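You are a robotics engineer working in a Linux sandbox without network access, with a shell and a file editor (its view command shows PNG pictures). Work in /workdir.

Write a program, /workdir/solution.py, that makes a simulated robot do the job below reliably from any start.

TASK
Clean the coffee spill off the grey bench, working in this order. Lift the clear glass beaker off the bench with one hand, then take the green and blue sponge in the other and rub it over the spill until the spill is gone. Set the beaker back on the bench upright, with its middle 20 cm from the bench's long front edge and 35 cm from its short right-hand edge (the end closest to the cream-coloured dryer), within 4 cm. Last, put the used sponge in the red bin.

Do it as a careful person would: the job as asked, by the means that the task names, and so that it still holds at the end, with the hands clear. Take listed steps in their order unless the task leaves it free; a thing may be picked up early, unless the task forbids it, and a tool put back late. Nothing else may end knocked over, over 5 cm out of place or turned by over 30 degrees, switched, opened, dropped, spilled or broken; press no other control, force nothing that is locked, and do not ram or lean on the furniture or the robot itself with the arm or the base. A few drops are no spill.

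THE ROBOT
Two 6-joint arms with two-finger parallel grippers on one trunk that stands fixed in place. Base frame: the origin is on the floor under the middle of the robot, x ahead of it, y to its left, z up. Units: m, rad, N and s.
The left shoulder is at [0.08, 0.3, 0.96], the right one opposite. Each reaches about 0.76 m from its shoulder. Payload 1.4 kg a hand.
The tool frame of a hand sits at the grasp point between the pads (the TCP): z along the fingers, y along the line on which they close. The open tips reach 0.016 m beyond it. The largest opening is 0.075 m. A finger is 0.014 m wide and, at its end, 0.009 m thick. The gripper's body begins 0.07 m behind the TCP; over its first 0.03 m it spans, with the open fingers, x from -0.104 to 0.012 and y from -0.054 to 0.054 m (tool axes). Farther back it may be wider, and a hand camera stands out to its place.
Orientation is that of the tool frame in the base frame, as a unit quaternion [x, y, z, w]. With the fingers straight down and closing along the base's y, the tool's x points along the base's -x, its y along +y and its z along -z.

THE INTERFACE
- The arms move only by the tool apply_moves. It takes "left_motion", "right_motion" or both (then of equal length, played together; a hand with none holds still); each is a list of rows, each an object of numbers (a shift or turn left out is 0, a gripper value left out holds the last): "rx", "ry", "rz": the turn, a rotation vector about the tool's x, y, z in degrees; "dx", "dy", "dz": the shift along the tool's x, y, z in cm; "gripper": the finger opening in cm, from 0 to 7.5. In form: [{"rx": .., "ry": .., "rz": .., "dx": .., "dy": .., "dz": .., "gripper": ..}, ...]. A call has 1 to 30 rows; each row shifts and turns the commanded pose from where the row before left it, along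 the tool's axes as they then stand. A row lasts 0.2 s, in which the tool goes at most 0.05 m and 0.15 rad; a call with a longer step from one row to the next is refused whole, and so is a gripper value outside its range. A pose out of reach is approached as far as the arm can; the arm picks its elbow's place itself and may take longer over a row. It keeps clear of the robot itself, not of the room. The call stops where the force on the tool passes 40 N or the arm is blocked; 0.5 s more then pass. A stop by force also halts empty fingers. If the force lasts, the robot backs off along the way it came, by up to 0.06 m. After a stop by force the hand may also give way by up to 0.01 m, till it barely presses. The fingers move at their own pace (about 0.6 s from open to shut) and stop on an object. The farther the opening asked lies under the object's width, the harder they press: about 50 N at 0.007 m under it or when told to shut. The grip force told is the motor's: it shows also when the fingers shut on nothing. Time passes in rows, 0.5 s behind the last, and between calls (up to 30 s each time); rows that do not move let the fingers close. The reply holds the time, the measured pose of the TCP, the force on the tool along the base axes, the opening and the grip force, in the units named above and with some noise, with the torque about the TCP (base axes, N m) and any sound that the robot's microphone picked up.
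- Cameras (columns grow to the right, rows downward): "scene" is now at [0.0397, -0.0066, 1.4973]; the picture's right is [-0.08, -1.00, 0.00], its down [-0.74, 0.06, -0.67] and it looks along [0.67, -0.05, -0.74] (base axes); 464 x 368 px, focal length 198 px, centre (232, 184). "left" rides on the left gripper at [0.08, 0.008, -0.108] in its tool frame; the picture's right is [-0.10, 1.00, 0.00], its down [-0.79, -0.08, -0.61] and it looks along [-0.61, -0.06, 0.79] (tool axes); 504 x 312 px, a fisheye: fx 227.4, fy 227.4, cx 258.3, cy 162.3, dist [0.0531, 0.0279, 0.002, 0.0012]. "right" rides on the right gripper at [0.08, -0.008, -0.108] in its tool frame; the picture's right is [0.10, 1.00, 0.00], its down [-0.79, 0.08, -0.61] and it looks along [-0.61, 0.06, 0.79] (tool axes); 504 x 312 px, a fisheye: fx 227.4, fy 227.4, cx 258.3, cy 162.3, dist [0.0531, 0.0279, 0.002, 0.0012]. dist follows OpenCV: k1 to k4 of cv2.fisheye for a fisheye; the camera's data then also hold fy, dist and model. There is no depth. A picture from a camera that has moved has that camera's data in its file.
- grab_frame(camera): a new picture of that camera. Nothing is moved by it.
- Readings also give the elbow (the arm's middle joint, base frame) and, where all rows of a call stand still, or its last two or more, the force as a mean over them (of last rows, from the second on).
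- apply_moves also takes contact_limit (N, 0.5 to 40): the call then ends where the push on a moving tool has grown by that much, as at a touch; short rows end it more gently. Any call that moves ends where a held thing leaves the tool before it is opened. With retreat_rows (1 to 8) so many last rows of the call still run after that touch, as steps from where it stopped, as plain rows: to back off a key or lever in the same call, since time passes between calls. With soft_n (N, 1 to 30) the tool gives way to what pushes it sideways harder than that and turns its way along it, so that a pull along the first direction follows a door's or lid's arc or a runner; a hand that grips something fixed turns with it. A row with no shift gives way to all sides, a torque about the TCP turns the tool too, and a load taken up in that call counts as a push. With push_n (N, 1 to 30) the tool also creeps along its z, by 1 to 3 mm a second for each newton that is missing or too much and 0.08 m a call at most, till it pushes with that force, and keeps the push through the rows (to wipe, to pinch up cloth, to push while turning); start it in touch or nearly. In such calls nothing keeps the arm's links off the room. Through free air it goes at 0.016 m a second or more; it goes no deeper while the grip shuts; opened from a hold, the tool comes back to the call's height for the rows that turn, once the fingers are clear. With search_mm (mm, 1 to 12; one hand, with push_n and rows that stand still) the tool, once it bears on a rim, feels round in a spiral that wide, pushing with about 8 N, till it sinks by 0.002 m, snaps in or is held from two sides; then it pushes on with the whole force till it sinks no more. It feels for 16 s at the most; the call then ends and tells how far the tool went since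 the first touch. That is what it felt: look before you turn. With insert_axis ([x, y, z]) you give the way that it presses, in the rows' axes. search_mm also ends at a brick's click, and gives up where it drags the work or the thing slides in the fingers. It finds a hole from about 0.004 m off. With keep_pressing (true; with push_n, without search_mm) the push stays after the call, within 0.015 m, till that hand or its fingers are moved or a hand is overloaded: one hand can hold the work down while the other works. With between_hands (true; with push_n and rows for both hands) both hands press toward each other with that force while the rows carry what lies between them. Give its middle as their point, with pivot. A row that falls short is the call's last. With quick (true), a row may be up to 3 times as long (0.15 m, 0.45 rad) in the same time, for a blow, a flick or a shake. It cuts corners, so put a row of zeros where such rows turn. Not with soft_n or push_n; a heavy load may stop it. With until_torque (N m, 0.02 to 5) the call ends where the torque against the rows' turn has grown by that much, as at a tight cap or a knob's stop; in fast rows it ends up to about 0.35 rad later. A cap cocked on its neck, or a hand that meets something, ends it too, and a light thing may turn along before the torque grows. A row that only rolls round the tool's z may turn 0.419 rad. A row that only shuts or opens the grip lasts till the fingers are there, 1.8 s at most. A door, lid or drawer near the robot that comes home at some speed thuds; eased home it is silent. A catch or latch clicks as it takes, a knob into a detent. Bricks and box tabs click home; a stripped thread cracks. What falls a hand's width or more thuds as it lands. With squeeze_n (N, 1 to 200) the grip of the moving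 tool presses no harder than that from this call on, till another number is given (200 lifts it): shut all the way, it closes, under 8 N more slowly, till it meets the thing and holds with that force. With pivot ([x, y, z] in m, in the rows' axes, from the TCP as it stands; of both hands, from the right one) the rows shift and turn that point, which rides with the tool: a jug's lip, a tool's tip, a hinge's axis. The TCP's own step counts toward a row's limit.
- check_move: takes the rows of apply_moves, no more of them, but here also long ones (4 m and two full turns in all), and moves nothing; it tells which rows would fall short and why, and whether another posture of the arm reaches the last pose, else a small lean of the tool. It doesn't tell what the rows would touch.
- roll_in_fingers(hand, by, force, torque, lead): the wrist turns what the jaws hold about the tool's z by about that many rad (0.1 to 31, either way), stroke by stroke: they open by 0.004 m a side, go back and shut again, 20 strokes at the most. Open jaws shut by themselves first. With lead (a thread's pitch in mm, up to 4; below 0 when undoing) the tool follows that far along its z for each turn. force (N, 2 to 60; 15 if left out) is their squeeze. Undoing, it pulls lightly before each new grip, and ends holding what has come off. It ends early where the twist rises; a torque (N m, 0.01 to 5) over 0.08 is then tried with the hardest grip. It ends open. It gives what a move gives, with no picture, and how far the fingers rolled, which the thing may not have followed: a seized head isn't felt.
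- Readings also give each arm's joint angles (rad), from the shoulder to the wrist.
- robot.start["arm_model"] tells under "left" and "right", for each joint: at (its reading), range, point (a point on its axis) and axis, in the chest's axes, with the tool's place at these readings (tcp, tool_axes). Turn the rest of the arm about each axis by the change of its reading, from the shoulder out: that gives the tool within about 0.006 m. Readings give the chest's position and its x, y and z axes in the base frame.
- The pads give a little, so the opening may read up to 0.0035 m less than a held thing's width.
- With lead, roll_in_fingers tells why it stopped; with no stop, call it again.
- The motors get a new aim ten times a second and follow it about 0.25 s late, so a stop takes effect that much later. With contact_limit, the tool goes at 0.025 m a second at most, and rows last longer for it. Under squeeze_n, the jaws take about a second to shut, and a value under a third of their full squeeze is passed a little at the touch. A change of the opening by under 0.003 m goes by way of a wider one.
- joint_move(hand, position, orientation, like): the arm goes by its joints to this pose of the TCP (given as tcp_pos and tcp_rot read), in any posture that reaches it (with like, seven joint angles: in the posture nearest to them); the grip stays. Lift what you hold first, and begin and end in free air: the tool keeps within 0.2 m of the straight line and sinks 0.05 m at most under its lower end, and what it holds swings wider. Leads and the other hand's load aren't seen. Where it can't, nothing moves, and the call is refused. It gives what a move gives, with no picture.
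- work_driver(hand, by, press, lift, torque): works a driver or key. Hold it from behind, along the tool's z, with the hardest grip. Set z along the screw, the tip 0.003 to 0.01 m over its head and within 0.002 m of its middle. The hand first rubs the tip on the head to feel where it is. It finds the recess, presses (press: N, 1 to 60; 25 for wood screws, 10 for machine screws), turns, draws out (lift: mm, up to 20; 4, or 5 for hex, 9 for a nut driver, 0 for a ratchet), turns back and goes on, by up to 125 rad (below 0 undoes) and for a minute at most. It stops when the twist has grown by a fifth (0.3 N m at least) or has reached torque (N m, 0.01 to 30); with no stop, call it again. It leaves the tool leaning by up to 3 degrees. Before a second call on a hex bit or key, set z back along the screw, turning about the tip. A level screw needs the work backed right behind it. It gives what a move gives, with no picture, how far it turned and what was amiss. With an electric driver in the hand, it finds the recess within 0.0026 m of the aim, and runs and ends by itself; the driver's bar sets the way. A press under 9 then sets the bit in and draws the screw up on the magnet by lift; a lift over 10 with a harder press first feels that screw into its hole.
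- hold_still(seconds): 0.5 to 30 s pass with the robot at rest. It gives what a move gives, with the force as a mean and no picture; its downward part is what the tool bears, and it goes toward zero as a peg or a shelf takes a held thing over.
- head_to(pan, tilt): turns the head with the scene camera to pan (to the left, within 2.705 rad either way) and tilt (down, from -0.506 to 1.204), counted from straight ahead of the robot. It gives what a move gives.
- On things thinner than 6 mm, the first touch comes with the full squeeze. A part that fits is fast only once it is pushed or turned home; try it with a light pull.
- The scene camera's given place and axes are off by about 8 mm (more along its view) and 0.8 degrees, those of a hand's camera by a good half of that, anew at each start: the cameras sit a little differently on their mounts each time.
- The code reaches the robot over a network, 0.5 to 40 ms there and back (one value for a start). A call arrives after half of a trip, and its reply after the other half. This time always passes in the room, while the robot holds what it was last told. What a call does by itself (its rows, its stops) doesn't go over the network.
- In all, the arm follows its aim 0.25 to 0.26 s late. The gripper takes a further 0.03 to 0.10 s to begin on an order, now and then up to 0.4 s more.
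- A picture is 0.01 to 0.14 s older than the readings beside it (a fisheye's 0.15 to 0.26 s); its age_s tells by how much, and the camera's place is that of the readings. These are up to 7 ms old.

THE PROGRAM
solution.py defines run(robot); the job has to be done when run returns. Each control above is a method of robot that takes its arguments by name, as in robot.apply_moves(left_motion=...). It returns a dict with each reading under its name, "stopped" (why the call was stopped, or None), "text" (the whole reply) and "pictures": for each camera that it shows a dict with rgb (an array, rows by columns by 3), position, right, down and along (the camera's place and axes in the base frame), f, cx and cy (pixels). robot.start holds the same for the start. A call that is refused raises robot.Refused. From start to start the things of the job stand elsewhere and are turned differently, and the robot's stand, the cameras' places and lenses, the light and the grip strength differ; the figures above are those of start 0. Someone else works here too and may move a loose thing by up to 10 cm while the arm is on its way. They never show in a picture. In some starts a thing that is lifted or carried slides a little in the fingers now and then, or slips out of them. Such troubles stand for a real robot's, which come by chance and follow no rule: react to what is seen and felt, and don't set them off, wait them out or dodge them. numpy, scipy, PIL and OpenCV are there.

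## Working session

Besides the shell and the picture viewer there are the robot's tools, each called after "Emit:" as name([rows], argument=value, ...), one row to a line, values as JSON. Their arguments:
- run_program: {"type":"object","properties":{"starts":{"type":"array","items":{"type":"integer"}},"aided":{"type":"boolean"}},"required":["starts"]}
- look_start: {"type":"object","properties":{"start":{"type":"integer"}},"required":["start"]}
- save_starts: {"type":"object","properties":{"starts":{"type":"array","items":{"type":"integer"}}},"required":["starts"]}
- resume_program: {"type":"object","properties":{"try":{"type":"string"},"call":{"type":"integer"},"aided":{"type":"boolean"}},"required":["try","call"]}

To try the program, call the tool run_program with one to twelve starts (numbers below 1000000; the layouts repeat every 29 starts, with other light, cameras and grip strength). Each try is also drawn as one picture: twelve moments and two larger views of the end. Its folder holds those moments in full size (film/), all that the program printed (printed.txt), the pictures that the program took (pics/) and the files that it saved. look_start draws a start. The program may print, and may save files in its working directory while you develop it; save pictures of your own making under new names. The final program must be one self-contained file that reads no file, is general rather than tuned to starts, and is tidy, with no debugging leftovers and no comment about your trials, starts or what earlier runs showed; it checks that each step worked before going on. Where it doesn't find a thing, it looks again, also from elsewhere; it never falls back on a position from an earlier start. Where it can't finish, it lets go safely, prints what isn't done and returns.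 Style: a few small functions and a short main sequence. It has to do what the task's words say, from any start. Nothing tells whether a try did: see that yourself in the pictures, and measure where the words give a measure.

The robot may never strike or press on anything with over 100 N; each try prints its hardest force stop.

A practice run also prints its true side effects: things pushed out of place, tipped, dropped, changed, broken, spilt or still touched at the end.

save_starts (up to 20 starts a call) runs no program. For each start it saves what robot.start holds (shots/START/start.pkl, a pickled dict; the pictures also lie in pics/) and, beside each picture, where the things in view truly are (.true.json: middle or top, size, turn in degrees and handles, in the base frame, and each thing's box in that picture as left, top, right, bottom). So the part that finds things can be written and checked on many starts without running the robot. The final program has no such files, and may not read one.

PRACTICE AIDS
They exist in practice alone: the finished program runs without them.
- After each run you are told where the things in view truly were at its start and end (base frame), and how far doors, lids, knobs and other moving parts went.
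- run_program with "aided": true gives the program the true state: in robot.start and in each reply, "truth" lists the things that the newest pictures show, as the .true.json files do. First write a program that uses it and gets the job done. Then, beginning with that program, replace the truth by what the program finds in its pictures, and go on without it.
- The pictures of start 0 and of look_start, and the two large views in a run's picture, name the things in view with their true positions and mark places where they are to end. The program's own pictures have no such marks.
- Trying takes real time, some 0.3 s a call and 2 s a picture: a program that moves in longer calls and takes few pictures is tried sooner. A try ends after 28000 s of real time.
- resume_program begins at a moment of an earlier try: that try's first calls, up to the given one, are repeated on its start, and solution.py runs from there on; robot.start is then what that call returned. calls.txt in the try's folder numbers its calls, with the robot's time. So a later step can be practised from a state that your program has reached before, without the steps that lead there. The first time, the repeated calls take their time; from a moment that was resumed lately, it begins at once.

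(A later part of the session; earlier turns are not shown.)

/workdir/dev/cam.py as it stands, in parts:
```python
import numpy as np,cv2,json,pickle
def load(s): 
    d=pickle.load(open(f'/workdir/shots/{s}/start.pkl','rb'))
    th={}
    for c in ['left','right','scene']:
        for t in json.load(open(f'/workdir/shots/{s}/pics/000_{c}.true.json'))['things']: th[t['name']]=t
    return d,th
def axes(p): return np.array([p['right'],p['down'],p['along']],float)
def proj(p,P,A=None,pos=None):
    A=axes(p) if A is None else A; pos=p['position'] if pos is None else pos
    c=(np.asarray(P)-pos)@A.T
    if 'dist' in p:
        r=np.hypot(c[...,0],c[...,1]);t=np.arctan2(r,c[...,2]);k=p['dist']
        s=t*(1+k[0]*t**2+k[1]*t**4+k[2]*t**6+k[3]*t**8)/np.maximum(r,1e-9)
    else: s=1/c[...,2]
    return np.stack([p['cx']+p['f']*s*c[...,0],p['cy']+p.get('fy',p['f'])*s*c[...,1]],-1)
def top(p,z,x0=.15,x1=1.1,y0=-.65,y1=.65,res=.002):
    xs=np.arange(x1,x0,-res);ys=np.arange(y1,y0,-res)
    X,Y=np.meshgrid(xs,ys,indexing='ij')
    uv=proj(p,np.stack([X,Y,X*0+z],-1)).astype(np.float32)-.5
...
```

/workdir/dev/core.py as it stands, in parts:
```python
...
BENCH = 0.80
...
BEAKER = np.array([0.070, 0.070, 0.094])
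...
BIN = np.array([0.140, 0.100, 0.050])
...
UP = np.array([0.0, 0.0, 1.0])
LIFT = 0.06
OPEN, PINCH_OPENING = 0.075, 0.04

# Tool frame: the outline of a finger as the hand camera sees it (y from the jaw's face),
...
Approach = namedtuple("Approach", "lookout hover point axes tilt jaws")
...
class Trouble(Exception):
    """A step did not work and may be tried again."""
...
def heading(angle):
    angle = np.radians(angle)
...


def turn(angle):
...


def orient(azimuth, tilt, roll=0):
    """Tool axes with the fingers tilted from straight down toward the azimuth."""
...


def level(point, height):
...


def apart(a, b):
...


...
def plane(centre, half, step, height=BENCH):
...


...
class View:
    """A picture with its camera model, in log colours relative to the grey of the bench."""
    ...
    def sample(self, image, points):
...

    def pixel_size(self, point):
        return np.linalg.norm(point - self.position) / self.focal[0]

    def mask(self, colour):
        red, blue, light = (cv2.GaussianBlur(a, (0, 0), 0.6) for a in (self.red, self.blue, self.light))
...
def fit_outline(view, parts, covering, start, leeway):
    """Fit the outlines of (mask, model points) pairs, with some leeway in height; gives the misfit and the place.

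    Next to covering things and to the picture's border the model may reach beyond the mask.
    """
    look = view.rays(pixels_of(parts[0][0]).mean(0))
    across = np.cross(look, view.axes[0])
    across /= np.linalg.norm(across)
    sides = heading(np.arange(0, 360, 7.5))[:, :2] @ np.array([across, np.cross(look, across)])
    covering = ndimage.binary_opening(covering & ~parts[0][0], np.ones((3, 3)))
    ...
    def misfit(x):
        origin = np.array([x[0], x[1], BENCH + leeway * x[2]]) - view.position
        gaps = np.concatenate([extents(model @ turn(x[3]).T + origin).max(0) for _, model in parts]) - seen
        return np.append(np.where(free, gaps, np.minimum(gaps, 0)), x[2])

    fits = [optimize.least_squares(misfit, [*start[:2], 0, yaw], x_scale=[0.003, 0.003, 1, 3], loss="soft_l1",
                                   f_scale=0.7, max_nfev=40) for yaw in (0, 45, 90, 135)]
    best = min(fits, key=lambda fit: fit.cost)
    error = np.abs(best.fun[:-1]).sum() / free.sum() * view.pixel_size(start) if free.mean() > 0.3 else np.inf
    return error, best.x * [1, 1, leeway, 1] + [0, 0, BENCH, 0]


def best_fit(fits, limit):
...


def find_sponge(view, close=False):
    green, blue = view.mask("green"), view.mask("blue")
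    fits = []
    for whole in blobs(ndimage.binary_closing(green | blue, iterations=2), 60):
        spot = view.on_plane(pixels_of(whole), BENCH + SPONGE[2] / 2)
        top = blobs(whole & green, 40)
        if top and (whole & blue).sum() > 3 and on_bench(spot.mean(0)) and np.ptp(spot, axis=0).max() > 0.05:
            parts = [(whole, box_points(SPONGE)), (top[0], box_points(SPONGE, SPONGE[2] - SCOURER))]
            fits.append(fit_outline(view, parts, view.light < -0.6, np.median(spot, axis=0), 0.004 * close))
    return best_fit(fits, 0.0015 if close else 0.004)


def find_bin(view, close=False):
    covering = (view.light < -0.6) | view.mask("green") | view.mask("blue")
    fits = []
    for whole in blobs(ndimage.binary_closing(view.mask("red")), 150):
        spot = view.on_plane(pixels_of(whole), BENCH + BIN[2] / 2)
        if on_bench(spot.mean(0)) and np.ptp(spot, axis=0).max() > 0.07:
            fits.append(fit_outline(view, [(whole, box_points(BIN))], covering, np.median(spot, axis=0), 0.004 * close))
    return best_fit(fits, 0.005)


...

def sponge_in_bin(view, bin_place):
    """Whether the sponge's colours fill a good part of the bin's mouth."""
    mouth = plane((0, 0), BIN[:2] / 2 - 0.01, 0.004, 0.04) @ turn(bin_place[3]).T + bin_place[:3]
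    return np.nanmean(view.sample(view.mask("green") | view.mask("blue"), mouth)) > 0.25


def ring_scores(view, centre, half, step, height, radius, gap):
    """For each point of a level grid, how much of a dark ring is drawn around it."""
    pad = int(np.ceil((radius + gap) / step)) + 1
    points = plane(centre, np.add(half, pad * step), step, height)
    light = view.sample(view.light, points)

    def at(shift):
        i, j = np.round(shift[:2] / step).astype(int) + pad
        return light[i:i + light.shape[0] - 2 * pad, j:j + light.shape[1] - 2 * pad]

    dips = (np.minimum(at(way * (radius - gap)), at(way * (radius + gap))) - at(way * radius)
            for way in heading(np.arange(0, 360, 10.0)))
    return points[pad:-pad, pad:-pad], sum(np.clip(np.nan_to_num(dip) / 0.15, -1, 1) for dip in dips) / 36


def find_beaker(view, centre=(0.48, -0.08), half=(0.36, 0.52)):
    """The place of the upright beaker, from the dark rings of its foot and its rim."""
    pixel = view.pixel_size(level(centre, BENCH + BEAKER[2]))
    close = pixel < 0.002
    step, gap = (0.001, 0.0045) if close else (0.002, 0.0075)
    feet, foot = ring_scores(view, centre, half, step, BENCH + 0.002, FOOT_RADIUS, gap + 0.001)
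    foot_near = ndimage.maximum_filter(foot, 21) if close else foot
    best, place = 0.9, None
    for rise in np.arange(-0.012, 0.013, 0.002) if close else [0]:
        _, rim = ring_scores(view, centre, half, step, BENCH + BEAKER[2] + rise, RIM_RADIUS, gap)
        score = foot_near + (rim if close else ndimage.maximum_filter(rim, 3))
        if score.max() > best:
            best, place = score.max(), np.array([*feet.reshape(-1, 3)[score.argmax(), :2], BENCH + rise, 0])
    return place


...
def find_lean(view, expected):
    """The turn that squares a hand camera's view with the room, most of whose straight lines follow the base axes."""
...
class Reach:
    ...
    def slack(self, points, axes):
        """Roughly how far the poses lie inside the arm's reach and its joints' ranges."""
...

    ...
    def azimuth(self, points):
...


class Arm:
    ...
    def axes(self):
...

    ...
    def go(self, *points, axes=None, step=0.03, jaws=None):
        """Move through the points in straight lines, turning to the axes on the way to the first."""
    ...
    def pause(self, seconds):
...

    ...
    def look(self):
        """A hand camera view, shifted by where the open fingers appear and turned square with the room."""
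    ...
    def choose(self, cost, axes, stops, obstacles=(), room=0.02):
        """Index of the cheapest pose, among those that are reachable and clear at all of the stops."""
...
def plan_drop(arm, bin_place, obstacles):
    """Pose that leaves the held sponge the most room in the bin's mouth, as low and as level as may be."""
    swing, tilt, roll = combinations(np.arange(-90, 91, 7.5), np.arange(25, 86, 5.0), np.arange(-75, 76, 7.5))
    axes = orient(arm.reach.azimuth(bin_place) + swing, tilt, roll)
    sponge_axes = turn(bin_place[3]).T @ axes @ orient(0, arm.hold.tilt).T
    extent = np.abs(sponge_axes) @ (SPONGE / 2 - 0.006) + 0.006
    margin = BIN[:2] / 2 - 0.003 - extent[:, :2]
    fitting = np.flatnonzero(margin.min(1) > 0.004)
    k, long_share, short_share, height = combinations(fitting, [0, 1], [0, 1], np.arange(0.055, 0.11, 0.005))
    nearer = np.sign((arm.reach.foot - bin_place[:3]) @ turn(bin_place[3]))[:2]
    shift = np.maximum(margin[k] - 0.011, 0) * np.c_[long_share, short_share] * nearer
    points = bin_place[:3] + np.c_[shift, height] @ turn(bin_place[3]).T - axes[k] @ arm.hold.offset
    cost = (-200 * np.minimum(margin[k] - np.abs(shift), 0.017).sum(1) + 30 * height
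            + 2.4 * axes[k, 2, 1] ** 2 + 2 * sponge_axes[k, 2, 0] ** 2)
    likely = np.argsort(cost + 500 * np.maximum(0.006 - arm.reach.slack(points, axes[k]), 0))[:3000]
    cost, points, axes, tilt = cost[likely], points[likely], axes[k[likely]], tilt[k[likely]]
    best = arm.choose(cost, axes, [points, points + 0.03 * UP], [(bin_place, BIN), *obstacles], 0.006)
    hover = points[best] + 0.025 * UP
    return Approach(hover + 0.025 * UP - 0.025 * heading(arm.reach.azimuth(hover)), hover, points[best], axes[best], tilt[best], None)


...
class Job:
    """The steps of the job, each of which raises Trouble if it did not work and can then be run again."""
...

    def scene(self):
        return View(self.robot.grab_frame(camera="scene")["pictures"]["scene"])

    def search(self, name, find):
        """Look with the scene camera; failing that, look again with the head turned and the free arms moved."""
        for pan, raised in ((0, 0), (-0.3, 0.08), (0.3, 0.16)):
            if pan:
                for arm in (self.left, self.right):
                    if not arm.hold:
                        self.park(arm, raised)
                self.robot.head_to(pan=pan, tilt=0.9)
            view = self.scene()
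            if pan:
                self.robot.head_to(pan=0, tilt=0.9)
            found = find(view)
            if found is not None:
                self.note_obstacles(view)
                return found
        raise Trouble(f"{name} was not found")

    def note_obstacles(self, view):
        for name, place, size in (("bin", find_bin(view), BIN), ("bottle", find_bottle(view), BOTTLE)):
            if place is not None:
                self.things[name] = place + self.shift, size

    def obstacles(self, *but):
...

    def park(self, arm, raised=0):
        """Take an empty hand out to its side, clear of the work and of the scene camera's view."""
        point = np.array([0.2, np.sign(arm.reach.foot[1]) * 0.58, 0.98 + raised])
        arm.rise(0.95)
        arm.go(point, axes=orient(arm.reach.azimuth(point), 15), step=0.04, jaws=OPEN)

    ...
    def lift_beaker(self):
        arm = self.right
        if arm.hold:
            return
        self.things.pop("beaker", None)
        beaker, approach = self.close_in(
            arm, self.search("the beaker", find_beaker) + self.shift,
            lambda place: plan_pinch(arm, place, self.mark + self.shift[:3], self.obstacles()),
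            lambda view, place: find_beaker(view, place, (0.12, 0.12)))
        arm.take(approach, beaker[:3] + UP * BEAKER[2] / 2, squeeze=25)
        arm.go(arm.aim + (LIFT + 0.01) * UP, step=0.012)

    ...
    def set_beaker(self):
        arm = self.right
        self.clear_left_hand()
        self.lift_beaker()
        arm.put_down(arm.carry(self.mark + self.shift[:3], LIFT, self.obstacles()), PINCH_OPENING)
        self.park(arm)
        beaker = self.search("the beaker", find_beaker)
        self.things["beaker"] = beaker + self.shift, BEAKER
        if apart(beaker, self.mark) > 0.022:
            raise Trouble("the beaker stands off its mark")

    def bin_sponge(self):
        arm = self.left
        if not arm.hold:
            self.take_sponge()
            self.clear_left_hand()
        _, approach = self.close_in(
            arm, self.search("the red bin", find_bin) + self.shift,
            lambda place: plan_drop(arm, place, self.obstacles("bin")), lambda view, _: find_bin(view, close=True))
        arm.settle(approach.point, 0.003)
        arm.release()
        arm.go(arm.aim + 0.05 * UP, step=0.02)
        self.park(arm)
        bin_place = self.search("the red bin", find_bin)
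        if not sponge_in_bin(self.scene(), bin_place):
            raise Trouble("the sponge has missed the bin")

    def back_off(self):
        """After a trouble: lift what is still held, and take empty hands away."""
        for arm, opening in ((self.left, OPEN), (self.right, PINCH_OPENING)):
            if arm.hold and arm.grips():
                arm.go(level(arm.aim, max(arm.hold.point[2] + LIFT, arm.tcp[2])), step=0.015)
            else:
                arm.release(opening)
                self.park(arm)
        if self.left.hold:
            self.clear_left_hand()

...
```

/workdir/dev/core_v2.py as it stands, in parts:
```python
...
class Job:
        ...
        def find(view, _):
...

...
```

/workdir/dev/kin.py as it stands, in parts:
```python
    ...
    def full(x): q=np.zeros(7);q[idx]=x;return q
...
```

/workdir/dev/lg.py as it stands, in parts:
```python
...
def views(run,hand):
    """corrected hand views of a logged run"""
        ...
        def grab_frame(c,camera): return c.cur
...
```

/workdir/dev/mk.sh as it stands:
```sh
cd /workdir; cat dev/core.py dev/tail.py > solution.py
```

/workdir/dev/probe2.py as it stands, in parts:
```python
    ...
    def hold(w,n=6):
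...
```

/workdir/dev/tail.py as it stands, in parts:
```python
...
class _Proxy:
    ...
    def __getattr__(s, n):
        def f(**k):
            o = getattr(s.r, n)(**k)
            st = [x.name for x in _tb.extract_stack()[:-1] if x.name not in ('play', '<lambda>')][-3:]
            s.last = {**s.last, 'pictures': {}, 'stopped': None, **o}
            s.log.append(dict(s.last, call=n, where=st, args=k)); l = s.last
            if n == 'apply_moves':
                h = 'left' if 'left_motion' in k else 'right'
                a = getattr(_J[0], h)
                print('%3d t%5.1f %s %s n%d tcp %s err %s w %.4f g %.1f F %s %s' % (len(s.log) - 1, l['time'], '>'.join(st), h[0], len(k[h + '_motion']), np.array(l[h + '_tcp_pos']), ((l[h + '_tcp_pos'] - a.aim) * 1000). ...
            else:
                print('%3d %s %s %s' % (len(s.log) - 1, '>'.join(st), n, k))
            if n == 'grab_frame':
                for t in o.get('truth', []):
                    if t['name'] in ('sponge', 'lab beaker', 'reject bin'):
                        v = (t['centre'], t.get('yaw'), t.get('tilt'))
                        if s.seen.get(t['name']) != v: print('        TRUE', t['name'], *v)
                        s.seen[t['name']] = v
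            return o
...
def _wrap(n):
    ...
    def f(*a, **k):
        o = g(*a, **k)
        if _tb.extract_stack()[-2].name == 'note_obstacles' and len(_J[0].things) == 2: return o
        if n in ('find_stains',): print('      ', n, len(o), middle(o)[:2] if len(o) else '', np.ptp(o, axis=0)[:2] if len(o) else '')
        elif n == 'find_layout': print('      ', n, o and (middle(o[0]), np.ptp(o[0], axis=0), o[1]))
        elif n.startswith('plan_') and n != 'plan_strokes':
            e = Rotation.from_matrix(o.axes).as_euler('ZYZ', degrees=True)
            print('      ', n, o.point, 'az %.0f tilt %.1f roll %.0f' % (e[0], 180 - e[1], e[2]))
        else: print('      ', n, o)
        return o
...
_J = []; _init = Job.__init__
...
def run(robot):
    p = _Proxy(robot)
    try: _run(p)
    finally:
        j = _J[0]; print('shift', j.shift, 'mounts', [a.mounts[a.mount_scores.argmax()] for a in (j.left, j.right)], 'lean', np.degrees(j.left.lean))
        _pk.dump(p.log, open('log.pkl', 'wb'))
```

View /workdir/v/a.png

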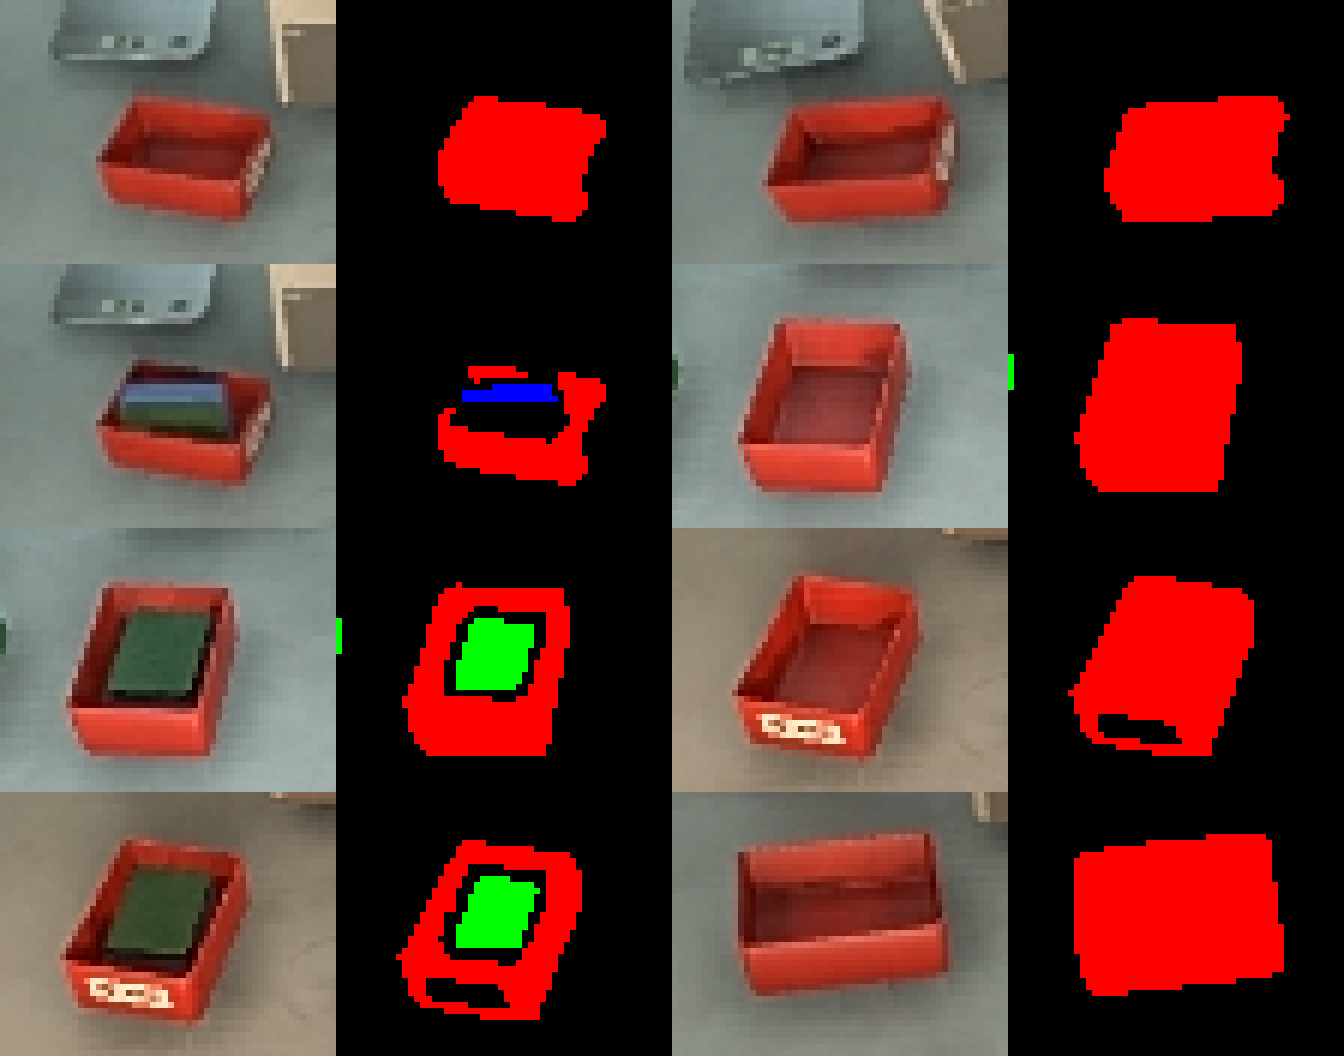

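```bash
cd /workdir && python3 - <<'EOF'
s=open('dev/core.py').read()
def rep(a,b,n=1):
    global s
    assert s.count(a)==n,(a,s.count(a))
    s=s.replace(a,b)
rep("free.sum() * view.pixel_size(start) if","free.sum() if")
rep("gives the misfit and the place.","gives the misfit in pixels and the place.")
rep("return best_fit(fits, 0.0015 if close else 0.004)","return best_fit(fits, 2.5 if close else 1.3)")
rep("return best_fit(fits, 0.005)","return best_fit(fits, 3 if close else 1.8)")
a=s.index('def sponge_in_bin(');b=s.index('def ring_scores(')
s=s[:a]+'''def sponge_in_bin(view, bin_place):
    """Whether something other than the bin's red fills a good part of its mouth."""
    mouth = plane((0, 0), BIN[:2] / 2 - 0.018, 0.004, 0.045) @ turn(bin_place[3]).T + bin_place[:3]
    return np.mean(view.sample(view.red, mouth) < 0.2) > 0.25


'''+s[b:]
open('dev/core.py','w').write(s)
EOF
cd dev; cat > t19.py <<'EOF'
from lg import *
from cam import load
last=[];cb=core.best_fit
def bf(f,l): last[:]=sorted([round(x[0],1) for x in f]);return cb(f,l)
core.best_fit=bf
E=[]
for s in list(range(15))+[44]+list(range(16,39)):
    d,th=load(s);v=View(d['pictures']['scene'])
    o=f'{s:2d}';e=[]
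    for k in range(2):
        if k:
            w=find_lean(v,np.zeros(3));v.axes=Rotation.from_rotvec(w).apply(v.axes);o+=' | lean %s'%np.degrees(w)
        for n,f in(('sponge',find_sponge),('reject bin',find_bin),('lab beaker',find_beaker)):
            p=f(v);x=np.full(2,np.nan) if p is None else (p[:2]-th[n]['centre'][:2])*1000
            e.append(x);o+=' %s'%x.round()
            if not k and n!='lab beaker':o+=str([float(a) for a in last])
    E.append(e);print(o)
E=np.array(E);E[abs(E)>60]=np.nan
print(np.nanmean(E,0).T);print(np.nanstd(E,0).T)
print(np.nanstd(E[:,0]-E[:,2],0),np.nanstd(E[:,3]-E[:,5],0),np.nanstd(E[:,1]-E[:,2],0),np.nanstd(E[:,4]-E[:,5],0))
EOF
python3 t19.py
```

```text
 0 [-3.  9.][0.3] [ 3. 10.][0.2] [-4.  3.] | lean [-0.6  0.  -0.3] [-4. -0.] [ 2. -1.] [-4. -7.]
 1 [ 1. -2.][0.5] [ 4. -0.][0.8] [ 0. -3.] | lean [-0.3  0.  -0.6] [ 2. -9.] [ 5. -9.] [ 0. -9.]
 2 [22. 23.][0.3] [27. 29.][0.1] [19. 28.] | lean [-0.9  0.9 -0.3] [ 9. 10.] [ 4. 11.] [ 7. 16.]
 3 [  1. -14.][0.3] [ -4. -14.][0.6] [-2. -4.] | lean [0.3 0.6 0.3] [ -9. -10.] [-17.  -9.] [-12.   6.]
 4 [0. 6.][0.2] [-2. 12.][0.5] [ 5. 14.] | lean [-0.3  0.6 -0.9] [-7. -4.] [-13.  -5.] [-9.  4.]
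 5 [8. 7.][0.3] [14.  7.][0.4] [5. 7.] | lean [-0.6  0.6  0. ] [-1.  0.] [-1. -2.] [-3.  1.]
 6 [-4. -8.][0.2] [-1. -4.][0.2] [ 1. -9.] | lean [ 0.   0.  -0.9] [ -2. -13.] [  3. -13.] [ -5. -15.]
 7 [12.  7.][0.4] [19.  3.][0.2] [3. 2.] | lean [-0.3  0.9  1.1] [-6. 10.] [-6. 10.] [-5.  8.]
 8 [-2.  0.][0.6] [-7.  2.][0.8] [-2.  9.] | lean [-0.3  0.3 -0.9] [ -4. -10.] [-10. -13.] [-10.  -1.]
 9 [-7. -8.][0.3] [-7. -7.][0.4] [-15.  -5.] | lean [0.  0.3 0. ] [-11.  -9.] [-13.  -8.] [-19.  -3.]
10 [-0. 14.][0.2] [ 4. 15.][0.4] [-4. 17.] | lean [-0.6  0.3 -0.9] [-4. -3.] [-2. -4.] [-10.   5.]
11 [-18. -10.][0.8] [-27. -14.][0.8] [-17.  -4.] | lean [ 0.6 -0.6  0. ] [-9. -3.] [-11.  -4.] [-9.  2.]
12 [  9. -12.][0.3] [ 10. -18.][0.5] [  3. -10.] | lean [0.9 0.  0.9] [9. 6.] [10.  4.] [3. 6.]
13 [15. 12.][0.3] [21.  4.][0.3] [1. 8.] | lean [-0.6  0.6  0.9] [0. 8.] [3. 4.] [-3.  8.]
14 [-10.  16.][0.3] [-12.  20.][0.5] [-9. 20.] | lean [-0.9 -0.6 -0.9] [1. 0.] [1. 2.] [1. 2.]
44 [-3.  3.][0.3] [-3.  3.][0.7] [-6. 12.] | lean [-0.3 -0.6 -0.3] [ 6. -1.] [ 8. -2.] [2. 4.]
16 [ 7. -2.][0.3] [ 9. -0.][0.5] [ 8. -3.] | lean [0.3 0.3 0. ] [3. 1.] [3. 3.] [2. 3.]
17 [ 2. 14.][0.3] [10. 14.][0.3] [2. 7.] | lean [-0.3 -0.3 -0.6] [9. 7.] [18.  4.] [ 6. -3.]
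18 [ 4. 10.][0.4] [11. 14.][0.2] [13.  9.] | lean [ 0.   0.6 -1.7] [ 1. -6.] [ 1. -8.] [-7. -5.]
19 [-2. -6.][0.6] [-11.  -4.][0.7] [-12.   0.] | lean [-0.6 -0.3 -0.6] [  3. -16.] [ -5. -17.] [ -6. -14.]
20 [-2. 14.][0.3] [-1. 19.][0.3] [ 5. 10.] | lean [ 0.   0.  -0.9] [1. 7.] [3. 9.] [1. 4.]
21 [7. 8.][0.3] [15. 11.][0.2] [5. 5.] | lean [-0.9  0.  -1.1] [ 10. -10.] [ 16. -13.] [ -1. -13.]
22 [2. 8.][0.2] [-0.  8.][0.4] [-4. 20.] | lean [-0.9  0.   0. ] [-0. -2.] [-4. -3.] [0. 8.]
23 [-9.  3.][0.4] [-4.  4.][1.0] [-8. -4.] | lean [-0.6 -0.9 -0.9] [ 5. -8.] [14. -9.] [  2. -22.]
24 [14.  6.][0.6] [21. 13.][0.2] [15.  4.] | lean [-0.9  0.9 -0.9] [  2. -13.] [ 3. -9.] [  1. -12.]
25 [11. -5.][0.5] [ 4. -3.][0.3] [14.  4.] | lean [ 0.   0.3 -0.6] [  9. -10.] [  0. -10.] [ 8. -0.]
26 [ 6. 15.][0.3] [ 9. 18.][0.4] [ 8. 17.] | lean [-0.6  0.3 -0.9] [ 3. -0.] [ 4. -2.] [2. 5.]
27 [-6. -7.][0.8] [-9. -7.][0.6] [-8. -3.] | lean [-0.3 -0.6 -0.3] [  3. -11.] [  2. -12.] [-0. -7.]
28 [6. 3.][0.4] [ 7. 18.][1.4] [-4. 15.] | lean [-1.1  0.3  0.9] [-5. -5.] [-7.  7.] [-0.  7.]
29 [-8. 15.][0.3] [-4. 16.][0.3] [-10.  15.] | lean [-0.6  0.  -0.3] [-8.  5.] [-5.  6.] [-10.   5.]
30 [ -1. -16.][0.4] [  2. -16.][1.5] [  0. -11.] | lean [0.6 0.3 0. ] [-4. -9.] [ -2. -10.] [-4. -3.]
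31 [3. 2.][0.3] [9. 7.][0.2] [1. 0.] | lean [-0.3  0.3 -0.3] [-1. -4.] [ 3. -1.] [-3. -6.]
32 [-6.  4.][0.2] [-11.  10.][0.6] [ 0. 10.] | lean [-0.3  0.  -1.1] [-2. -8.] [-6. -6.] [-4. -2.]
33 [ 3. -0.][0.3] [-1. -1.][0.7] [-1.  8.] | lean [0. 0. 0.] [ 3. -0.] [-1. -1.] [-1.  8.]
34 [-13.  -4.][0.6] [-20.  -4.][1.0] [-13.   3.] | lean [ 0.3  0.  -0.3] [-13.  -2.] [-19.  -4.] [-15.   5.]
35 [-10. -13.][0.4] [-20. -16.][0.6] [-7. -5.] | lean [ 0.6 -0.3  0. ] [-5. -6.] [-11.  -7.] [-5.  3.]
36 [2. 8.][0.3] [ 3. 13.][0.6] [ 9. 12.] | lean [ 0.3  0.6 -0.9] [-3.  4.] [-6.  4.] [-5. 12.]
37 [ 1. -5.][0.3] [ 5. -5.][0.6] [-2. -9.] | lean [0.3 0.3 0. ] [-3. -2.] [-0. -2.] [-8. -3.]
38 [12. -1.][0.6] [12. -5.][0.4] [ 1. -3.] | lean [-0.6  0.3  0.6] [ 2. -6.] [ 4. -6.] [-3. -5.]
[[ 1.1  1.9 -0.3 -0.5 -0.7 -3.2]
 [ 2.4  3.9  4.8 -3.1 -3.2 -0.2]]
[[ 8.2 11.6  8.1  5.7  8.2  5.8]
 [ 9.4 11.2  9.3  6.7  6.9  8. ]]
[5.2 5.3] [3.  5.9] [7.5 5.9] [5.6 5.8]
```

```bash
cd /workdir && python3 - <<'EOF'
s=open('dev/core.py').read()
def rep(a,b,n=1):
    global s
    assert s.count(a)==n,(a,s.count(a))
    s=s.replace(a,b)
a=s.index('def sponge_in_bin(');b=s.index('def ring_scores(')
s=s[:a]+'''def find_filled_bin(view):
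    """The bin's place, if something that is not red fills a good part of its mouth."""
    place = find_bin(view)
    if place is not None:
        mouth = plane((0, 0), BIN[:2] / 2 - 0.018, 0.004, 0.045) @ turn(place[3]).T + place[:3]
        return place if np.mean(view.sample(view.red, mouth) < 0.2) > 0.25 else None


'''+s[b:]
rep('''def find_beaker(view, centre=(0.48, -0.08), half=(0.36, 0.52)):
    """The place of the upright beaker, from the dark rings of its foot and its rim."""
    pixel = view.pixel_size(level(centre, BENCH + BEAKER[2]))
    close = pixel < 0.002
    step, gap = (0.001, 0.0045) if close else (0.002, 0.0075)
''','''def find_beaker(view, near=None):
    """The place of the upright beaker, from the dark rings of its foot and its rim; anywhere, or finely near a place."""
    close = near is not None
    centre, half, step, gap = (near, (0.12, 0.12), 0.001, 0.0045) if close else ((0.48, -0.08), (0.36, 0.52), 0.002, 0.0075)
''')
rep('''    def pixel_size(self, point):
        return np.linalg.norm(point - self.position) / self.focal[0]

''','')
rep('lambda view, place: find_beaker(view, place, (0.12, 0.12)))','find_beaker)')
rep('self.obstacles()),\n            find_beaker)','self.obstacles()), find_beaker)')
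rep('''    best = arm.choose(cost, axes, [points, points + 0.03 * UP], [(bin_place, BIN), *obstacles], 0.006)
    hover = points[best] + 0.025 * UP
    return Approach(hover + 0.025 * UP - 0.025 * heading(arm.reach.azimuth(hover)), hover, points[best], axes[best], tilt[best], None)
''','''    hovers = points + 0.025 * UP
    lookouts = hovers + 0.015 * UP - 0.06 * heading(arm.reach.azimuth(points))
    best = arm.choose(cost, axes, [points, hovers, lookouts], [(bin_place, BIN), *obstacles], 0.006)
    return Approach(lookouts[best], hovers[best], points[best], axes[best], tilt[best], None)
''')
a=s.index('    def scene(self):');b=s.index('    def note_obstacles(')
s=s[:a]+'''    def views(self):
        """Views of the bench: from the head, then with the head turned, then from above by each free hand."""
        yield View(self.robot.grab_frame(camera="scene")["pictures"]["scene"])
        for pan in (-0.3, 0.3):
            self.robot.head_to(pan=pan, tilt=HEAD_TILT)
            view = View(self.robot.grab_frame(camera="scene")["pictures"]["scene"])
            self.robot.head_to(pan=0, tilt=HEAD_TILT)
            yield view
        for arm in (self.left, self.right):
            if not arm.hold:
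                point = np.array([0.42, arm.reach.foot[1] / 2, 1.04])
                arm.go(point, axes=orient(arm.reach.azimuth(point), 25), step=0.04)
                view = arm.look()
                self.park(arm)
                yield view

    def search(self, name, find):
        for view in self.views():
            found = find(view)
            if found is not None:
                self.note_obstacles(view)
                return found
        raise Trouble(f"{name} was not found")

'''+s[b:]
rep('def park(self, arm, raised=0):','def park(self, arm):')
rep('0.98 + raised]','0.98]')
rep('self.robot.head_to(pan=0, tilt=0.9)','self.robot.head_to(pan=0, tilt=HEAD_TILT)')
rep('LIFT = 0.06\n','LIFT = 0.06\nHEAD_TILT = 0.9\n')
rep('''        if apart(beaker, self.mark) > 0.022:
''','''        if apart(beaker, self.mark) > 0.02:
            self.shift[:2] += np.clip((self.mark - beaker[:3])[:2], -0.02, 0.02)
''')
rep('''        bin_place = self.search("the red bin", find_bin)
        if not sponge_in_bin(self.scene(), bin_place):
            raise Trouble("the sponge has missed the bin")
''','''        self.search("the sponge in the bin", find_filled_bin)
''')
rep('''        """After a trouble: lift what is still held, and take empty hands away."""
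''','''        """After a trouble: lift what is still held, and take empty hands away."""
        self.left.pause(2)
''')
open('dev/core.py','w').write(s)
t=open('dev/tail.py').read()
t=t.replace("'lean', np.degrees(j.left.lean)","'lean', np.degrees(j.left.reach.lean), np.degrees(j.right.reach.lean)")
t=t.replace("        elif n == 'find_layout'","        elif n == 'find_lean': print('      ', n, np.degrees(o).round(1))\n        elif n == 'find_layout'")
t=t.replace("            else:\n                print('%3d %s %s %s'","            elif n != 'hold_still':\n                print('%3d %s %s %s'")
t=t.replace("if s.seen.get(t['name']) != v: print('        TRUE', t['name'], *v)","if s.seen.get(t['name']) != v: print('        TRUE', t['name'], *v, *[('held', ((np.array(v[0]) - a.tcp) * 1000).round(), 'read-true', ((a.tcp + Rotation.from_rotvec(turn(a.reach.azimuth(a.tcp)) @ a.reach.lean).apply(a.axes @ a.hold.offset) - v[0]) * 1000).round()) for a in [{'sponge': _J[0].left, 'lab beaker': _J[0].right}.get(t['name'])] if a and a.hold])")
open('dev/tail.py','w').write(t)
EOF
python3 dev/t13.py | cut -c1-200 | awk 'NR%4==0'; sh dev/mk.sh; cd dev; python3 -c "
from lg import *
from cam import load
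d,th=load(0)
class Rb: start=d
j=Job(Rb)
for a in (j.left,j.right):
    p=np.array([0.42, a.reach.foot[1] / 2, 1.04]);print(a.reach.slack(p,orient(a.reach.azimuth(p),25))*1000)
for run,idx in (('010_start11',[6,56,91,97,101,106]),('010_start4',[6,65]),('008_start0',[6,66]),('010_start7',[6])):
    L=pickle.load(open(f'/workdir/runs/{run}/log.pkl','rb'))
    for i in idx: print(run,i,find_filled_bin(View(L[i]['pictures']['scene'])))
"
```

```text
 3 [ 0.58 -0.01] pinch r 0.42 sw  -10 t 37.5 side  1 sl 163 cl  64 | sponge r 0.40 sw  -44 t 30.0 sl 119 cl  11 | drop r 0.59 sw    7 t 30 roll   7 z 0.865 m [22. 16.] sl  10 cl   7 0.3s
 7 [ 0.54 -0.15] pinch r 0.38 sw  -10 t 25.0 side  1 sl 119 cl  63 | sponge r 0.38 sw   97 t 34.5 sl  13 cl  12 | drop r 0.66 sw  -38 t 50 roll  38 z 0.885 m [19. 14.] sl   8 cl   9 0.3s
11 [ 0.55 -0.11] pinch r 0.35 sw  -10 t 25.0 side  1 sl 122 cl  63 | sponge r 0.49 sw    2 t 31.5 sl 116 cl  11 | drop r 0.73 sw   30 t 60 roll -67 z 0.895 m [21. 18.] sl   5 cl   7 0.3s
44 [ 0.47 -0.04] pinch r 0.32 sw  -10 t 25.0 side  1 sl 122 cl  63 | sponge r 0.34 sw   33 t 30.0 sl 136 cl  11 | drop r 0.57 sw  -45 t 30 roll   0 z 0.860 m [21. 15.] sl   6 cl   5 0.3s
19 [ 0.57 -0.1 ] pinch r 0.58 sw  -30 t 35.0 side -1 sl  29 cl  31 | sponge r 0.37 sw   11 t 34.5 sl 169 cl  12 | drop r 0.62 sw  -60 t 60 roll  23 z 0.880 m [18. 15.] sl   5 cl   6 0.3s
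23 [ 0.47 -0.1 ] pinch r 0.43 sw    0 t 25.0 side  1 sl 114 cl  41 | sponge r 0.33 sw  -68 t 30.0 sl  83 cl  11 | drop r 0.50 sw  -52 t 25 roll  -0 z 0.860 m [21. 16.] sl  40 cl   6 0.3s
27 [ 0.42 -0.06] pinch r 0.35 sw  -10 t 25.0 side  1 sl 122 cl  63 | sponge r 0.38 sw   86 t 30.0 sl  46 cl  11 | drop r 0.53 sw  -22 t 25 roll   0 z 0.860 m [21. 16.] sl  38 cl   6 0.3s
60.229523089963564
60.18487843041373
010_start11 6 None
010_start11 56 None
010_start11 91 [ 0.8  0.2  0.8 73.8]
010_start11 97 [ 0.8  0.2  0.8 76.6]
010_start11 101 [ 0.8  0.2  0.8 76.4]
010_start11 106 [ 0.8  0.2  0.8 73.9]
010_start4 6 None
010_start4 65 [ 0.7  0.2  0.8 -1.2]
008_start0 6 None
008_start0 66 [  0.7   0.2   0.8 169.8]
010_start7 6 None
```

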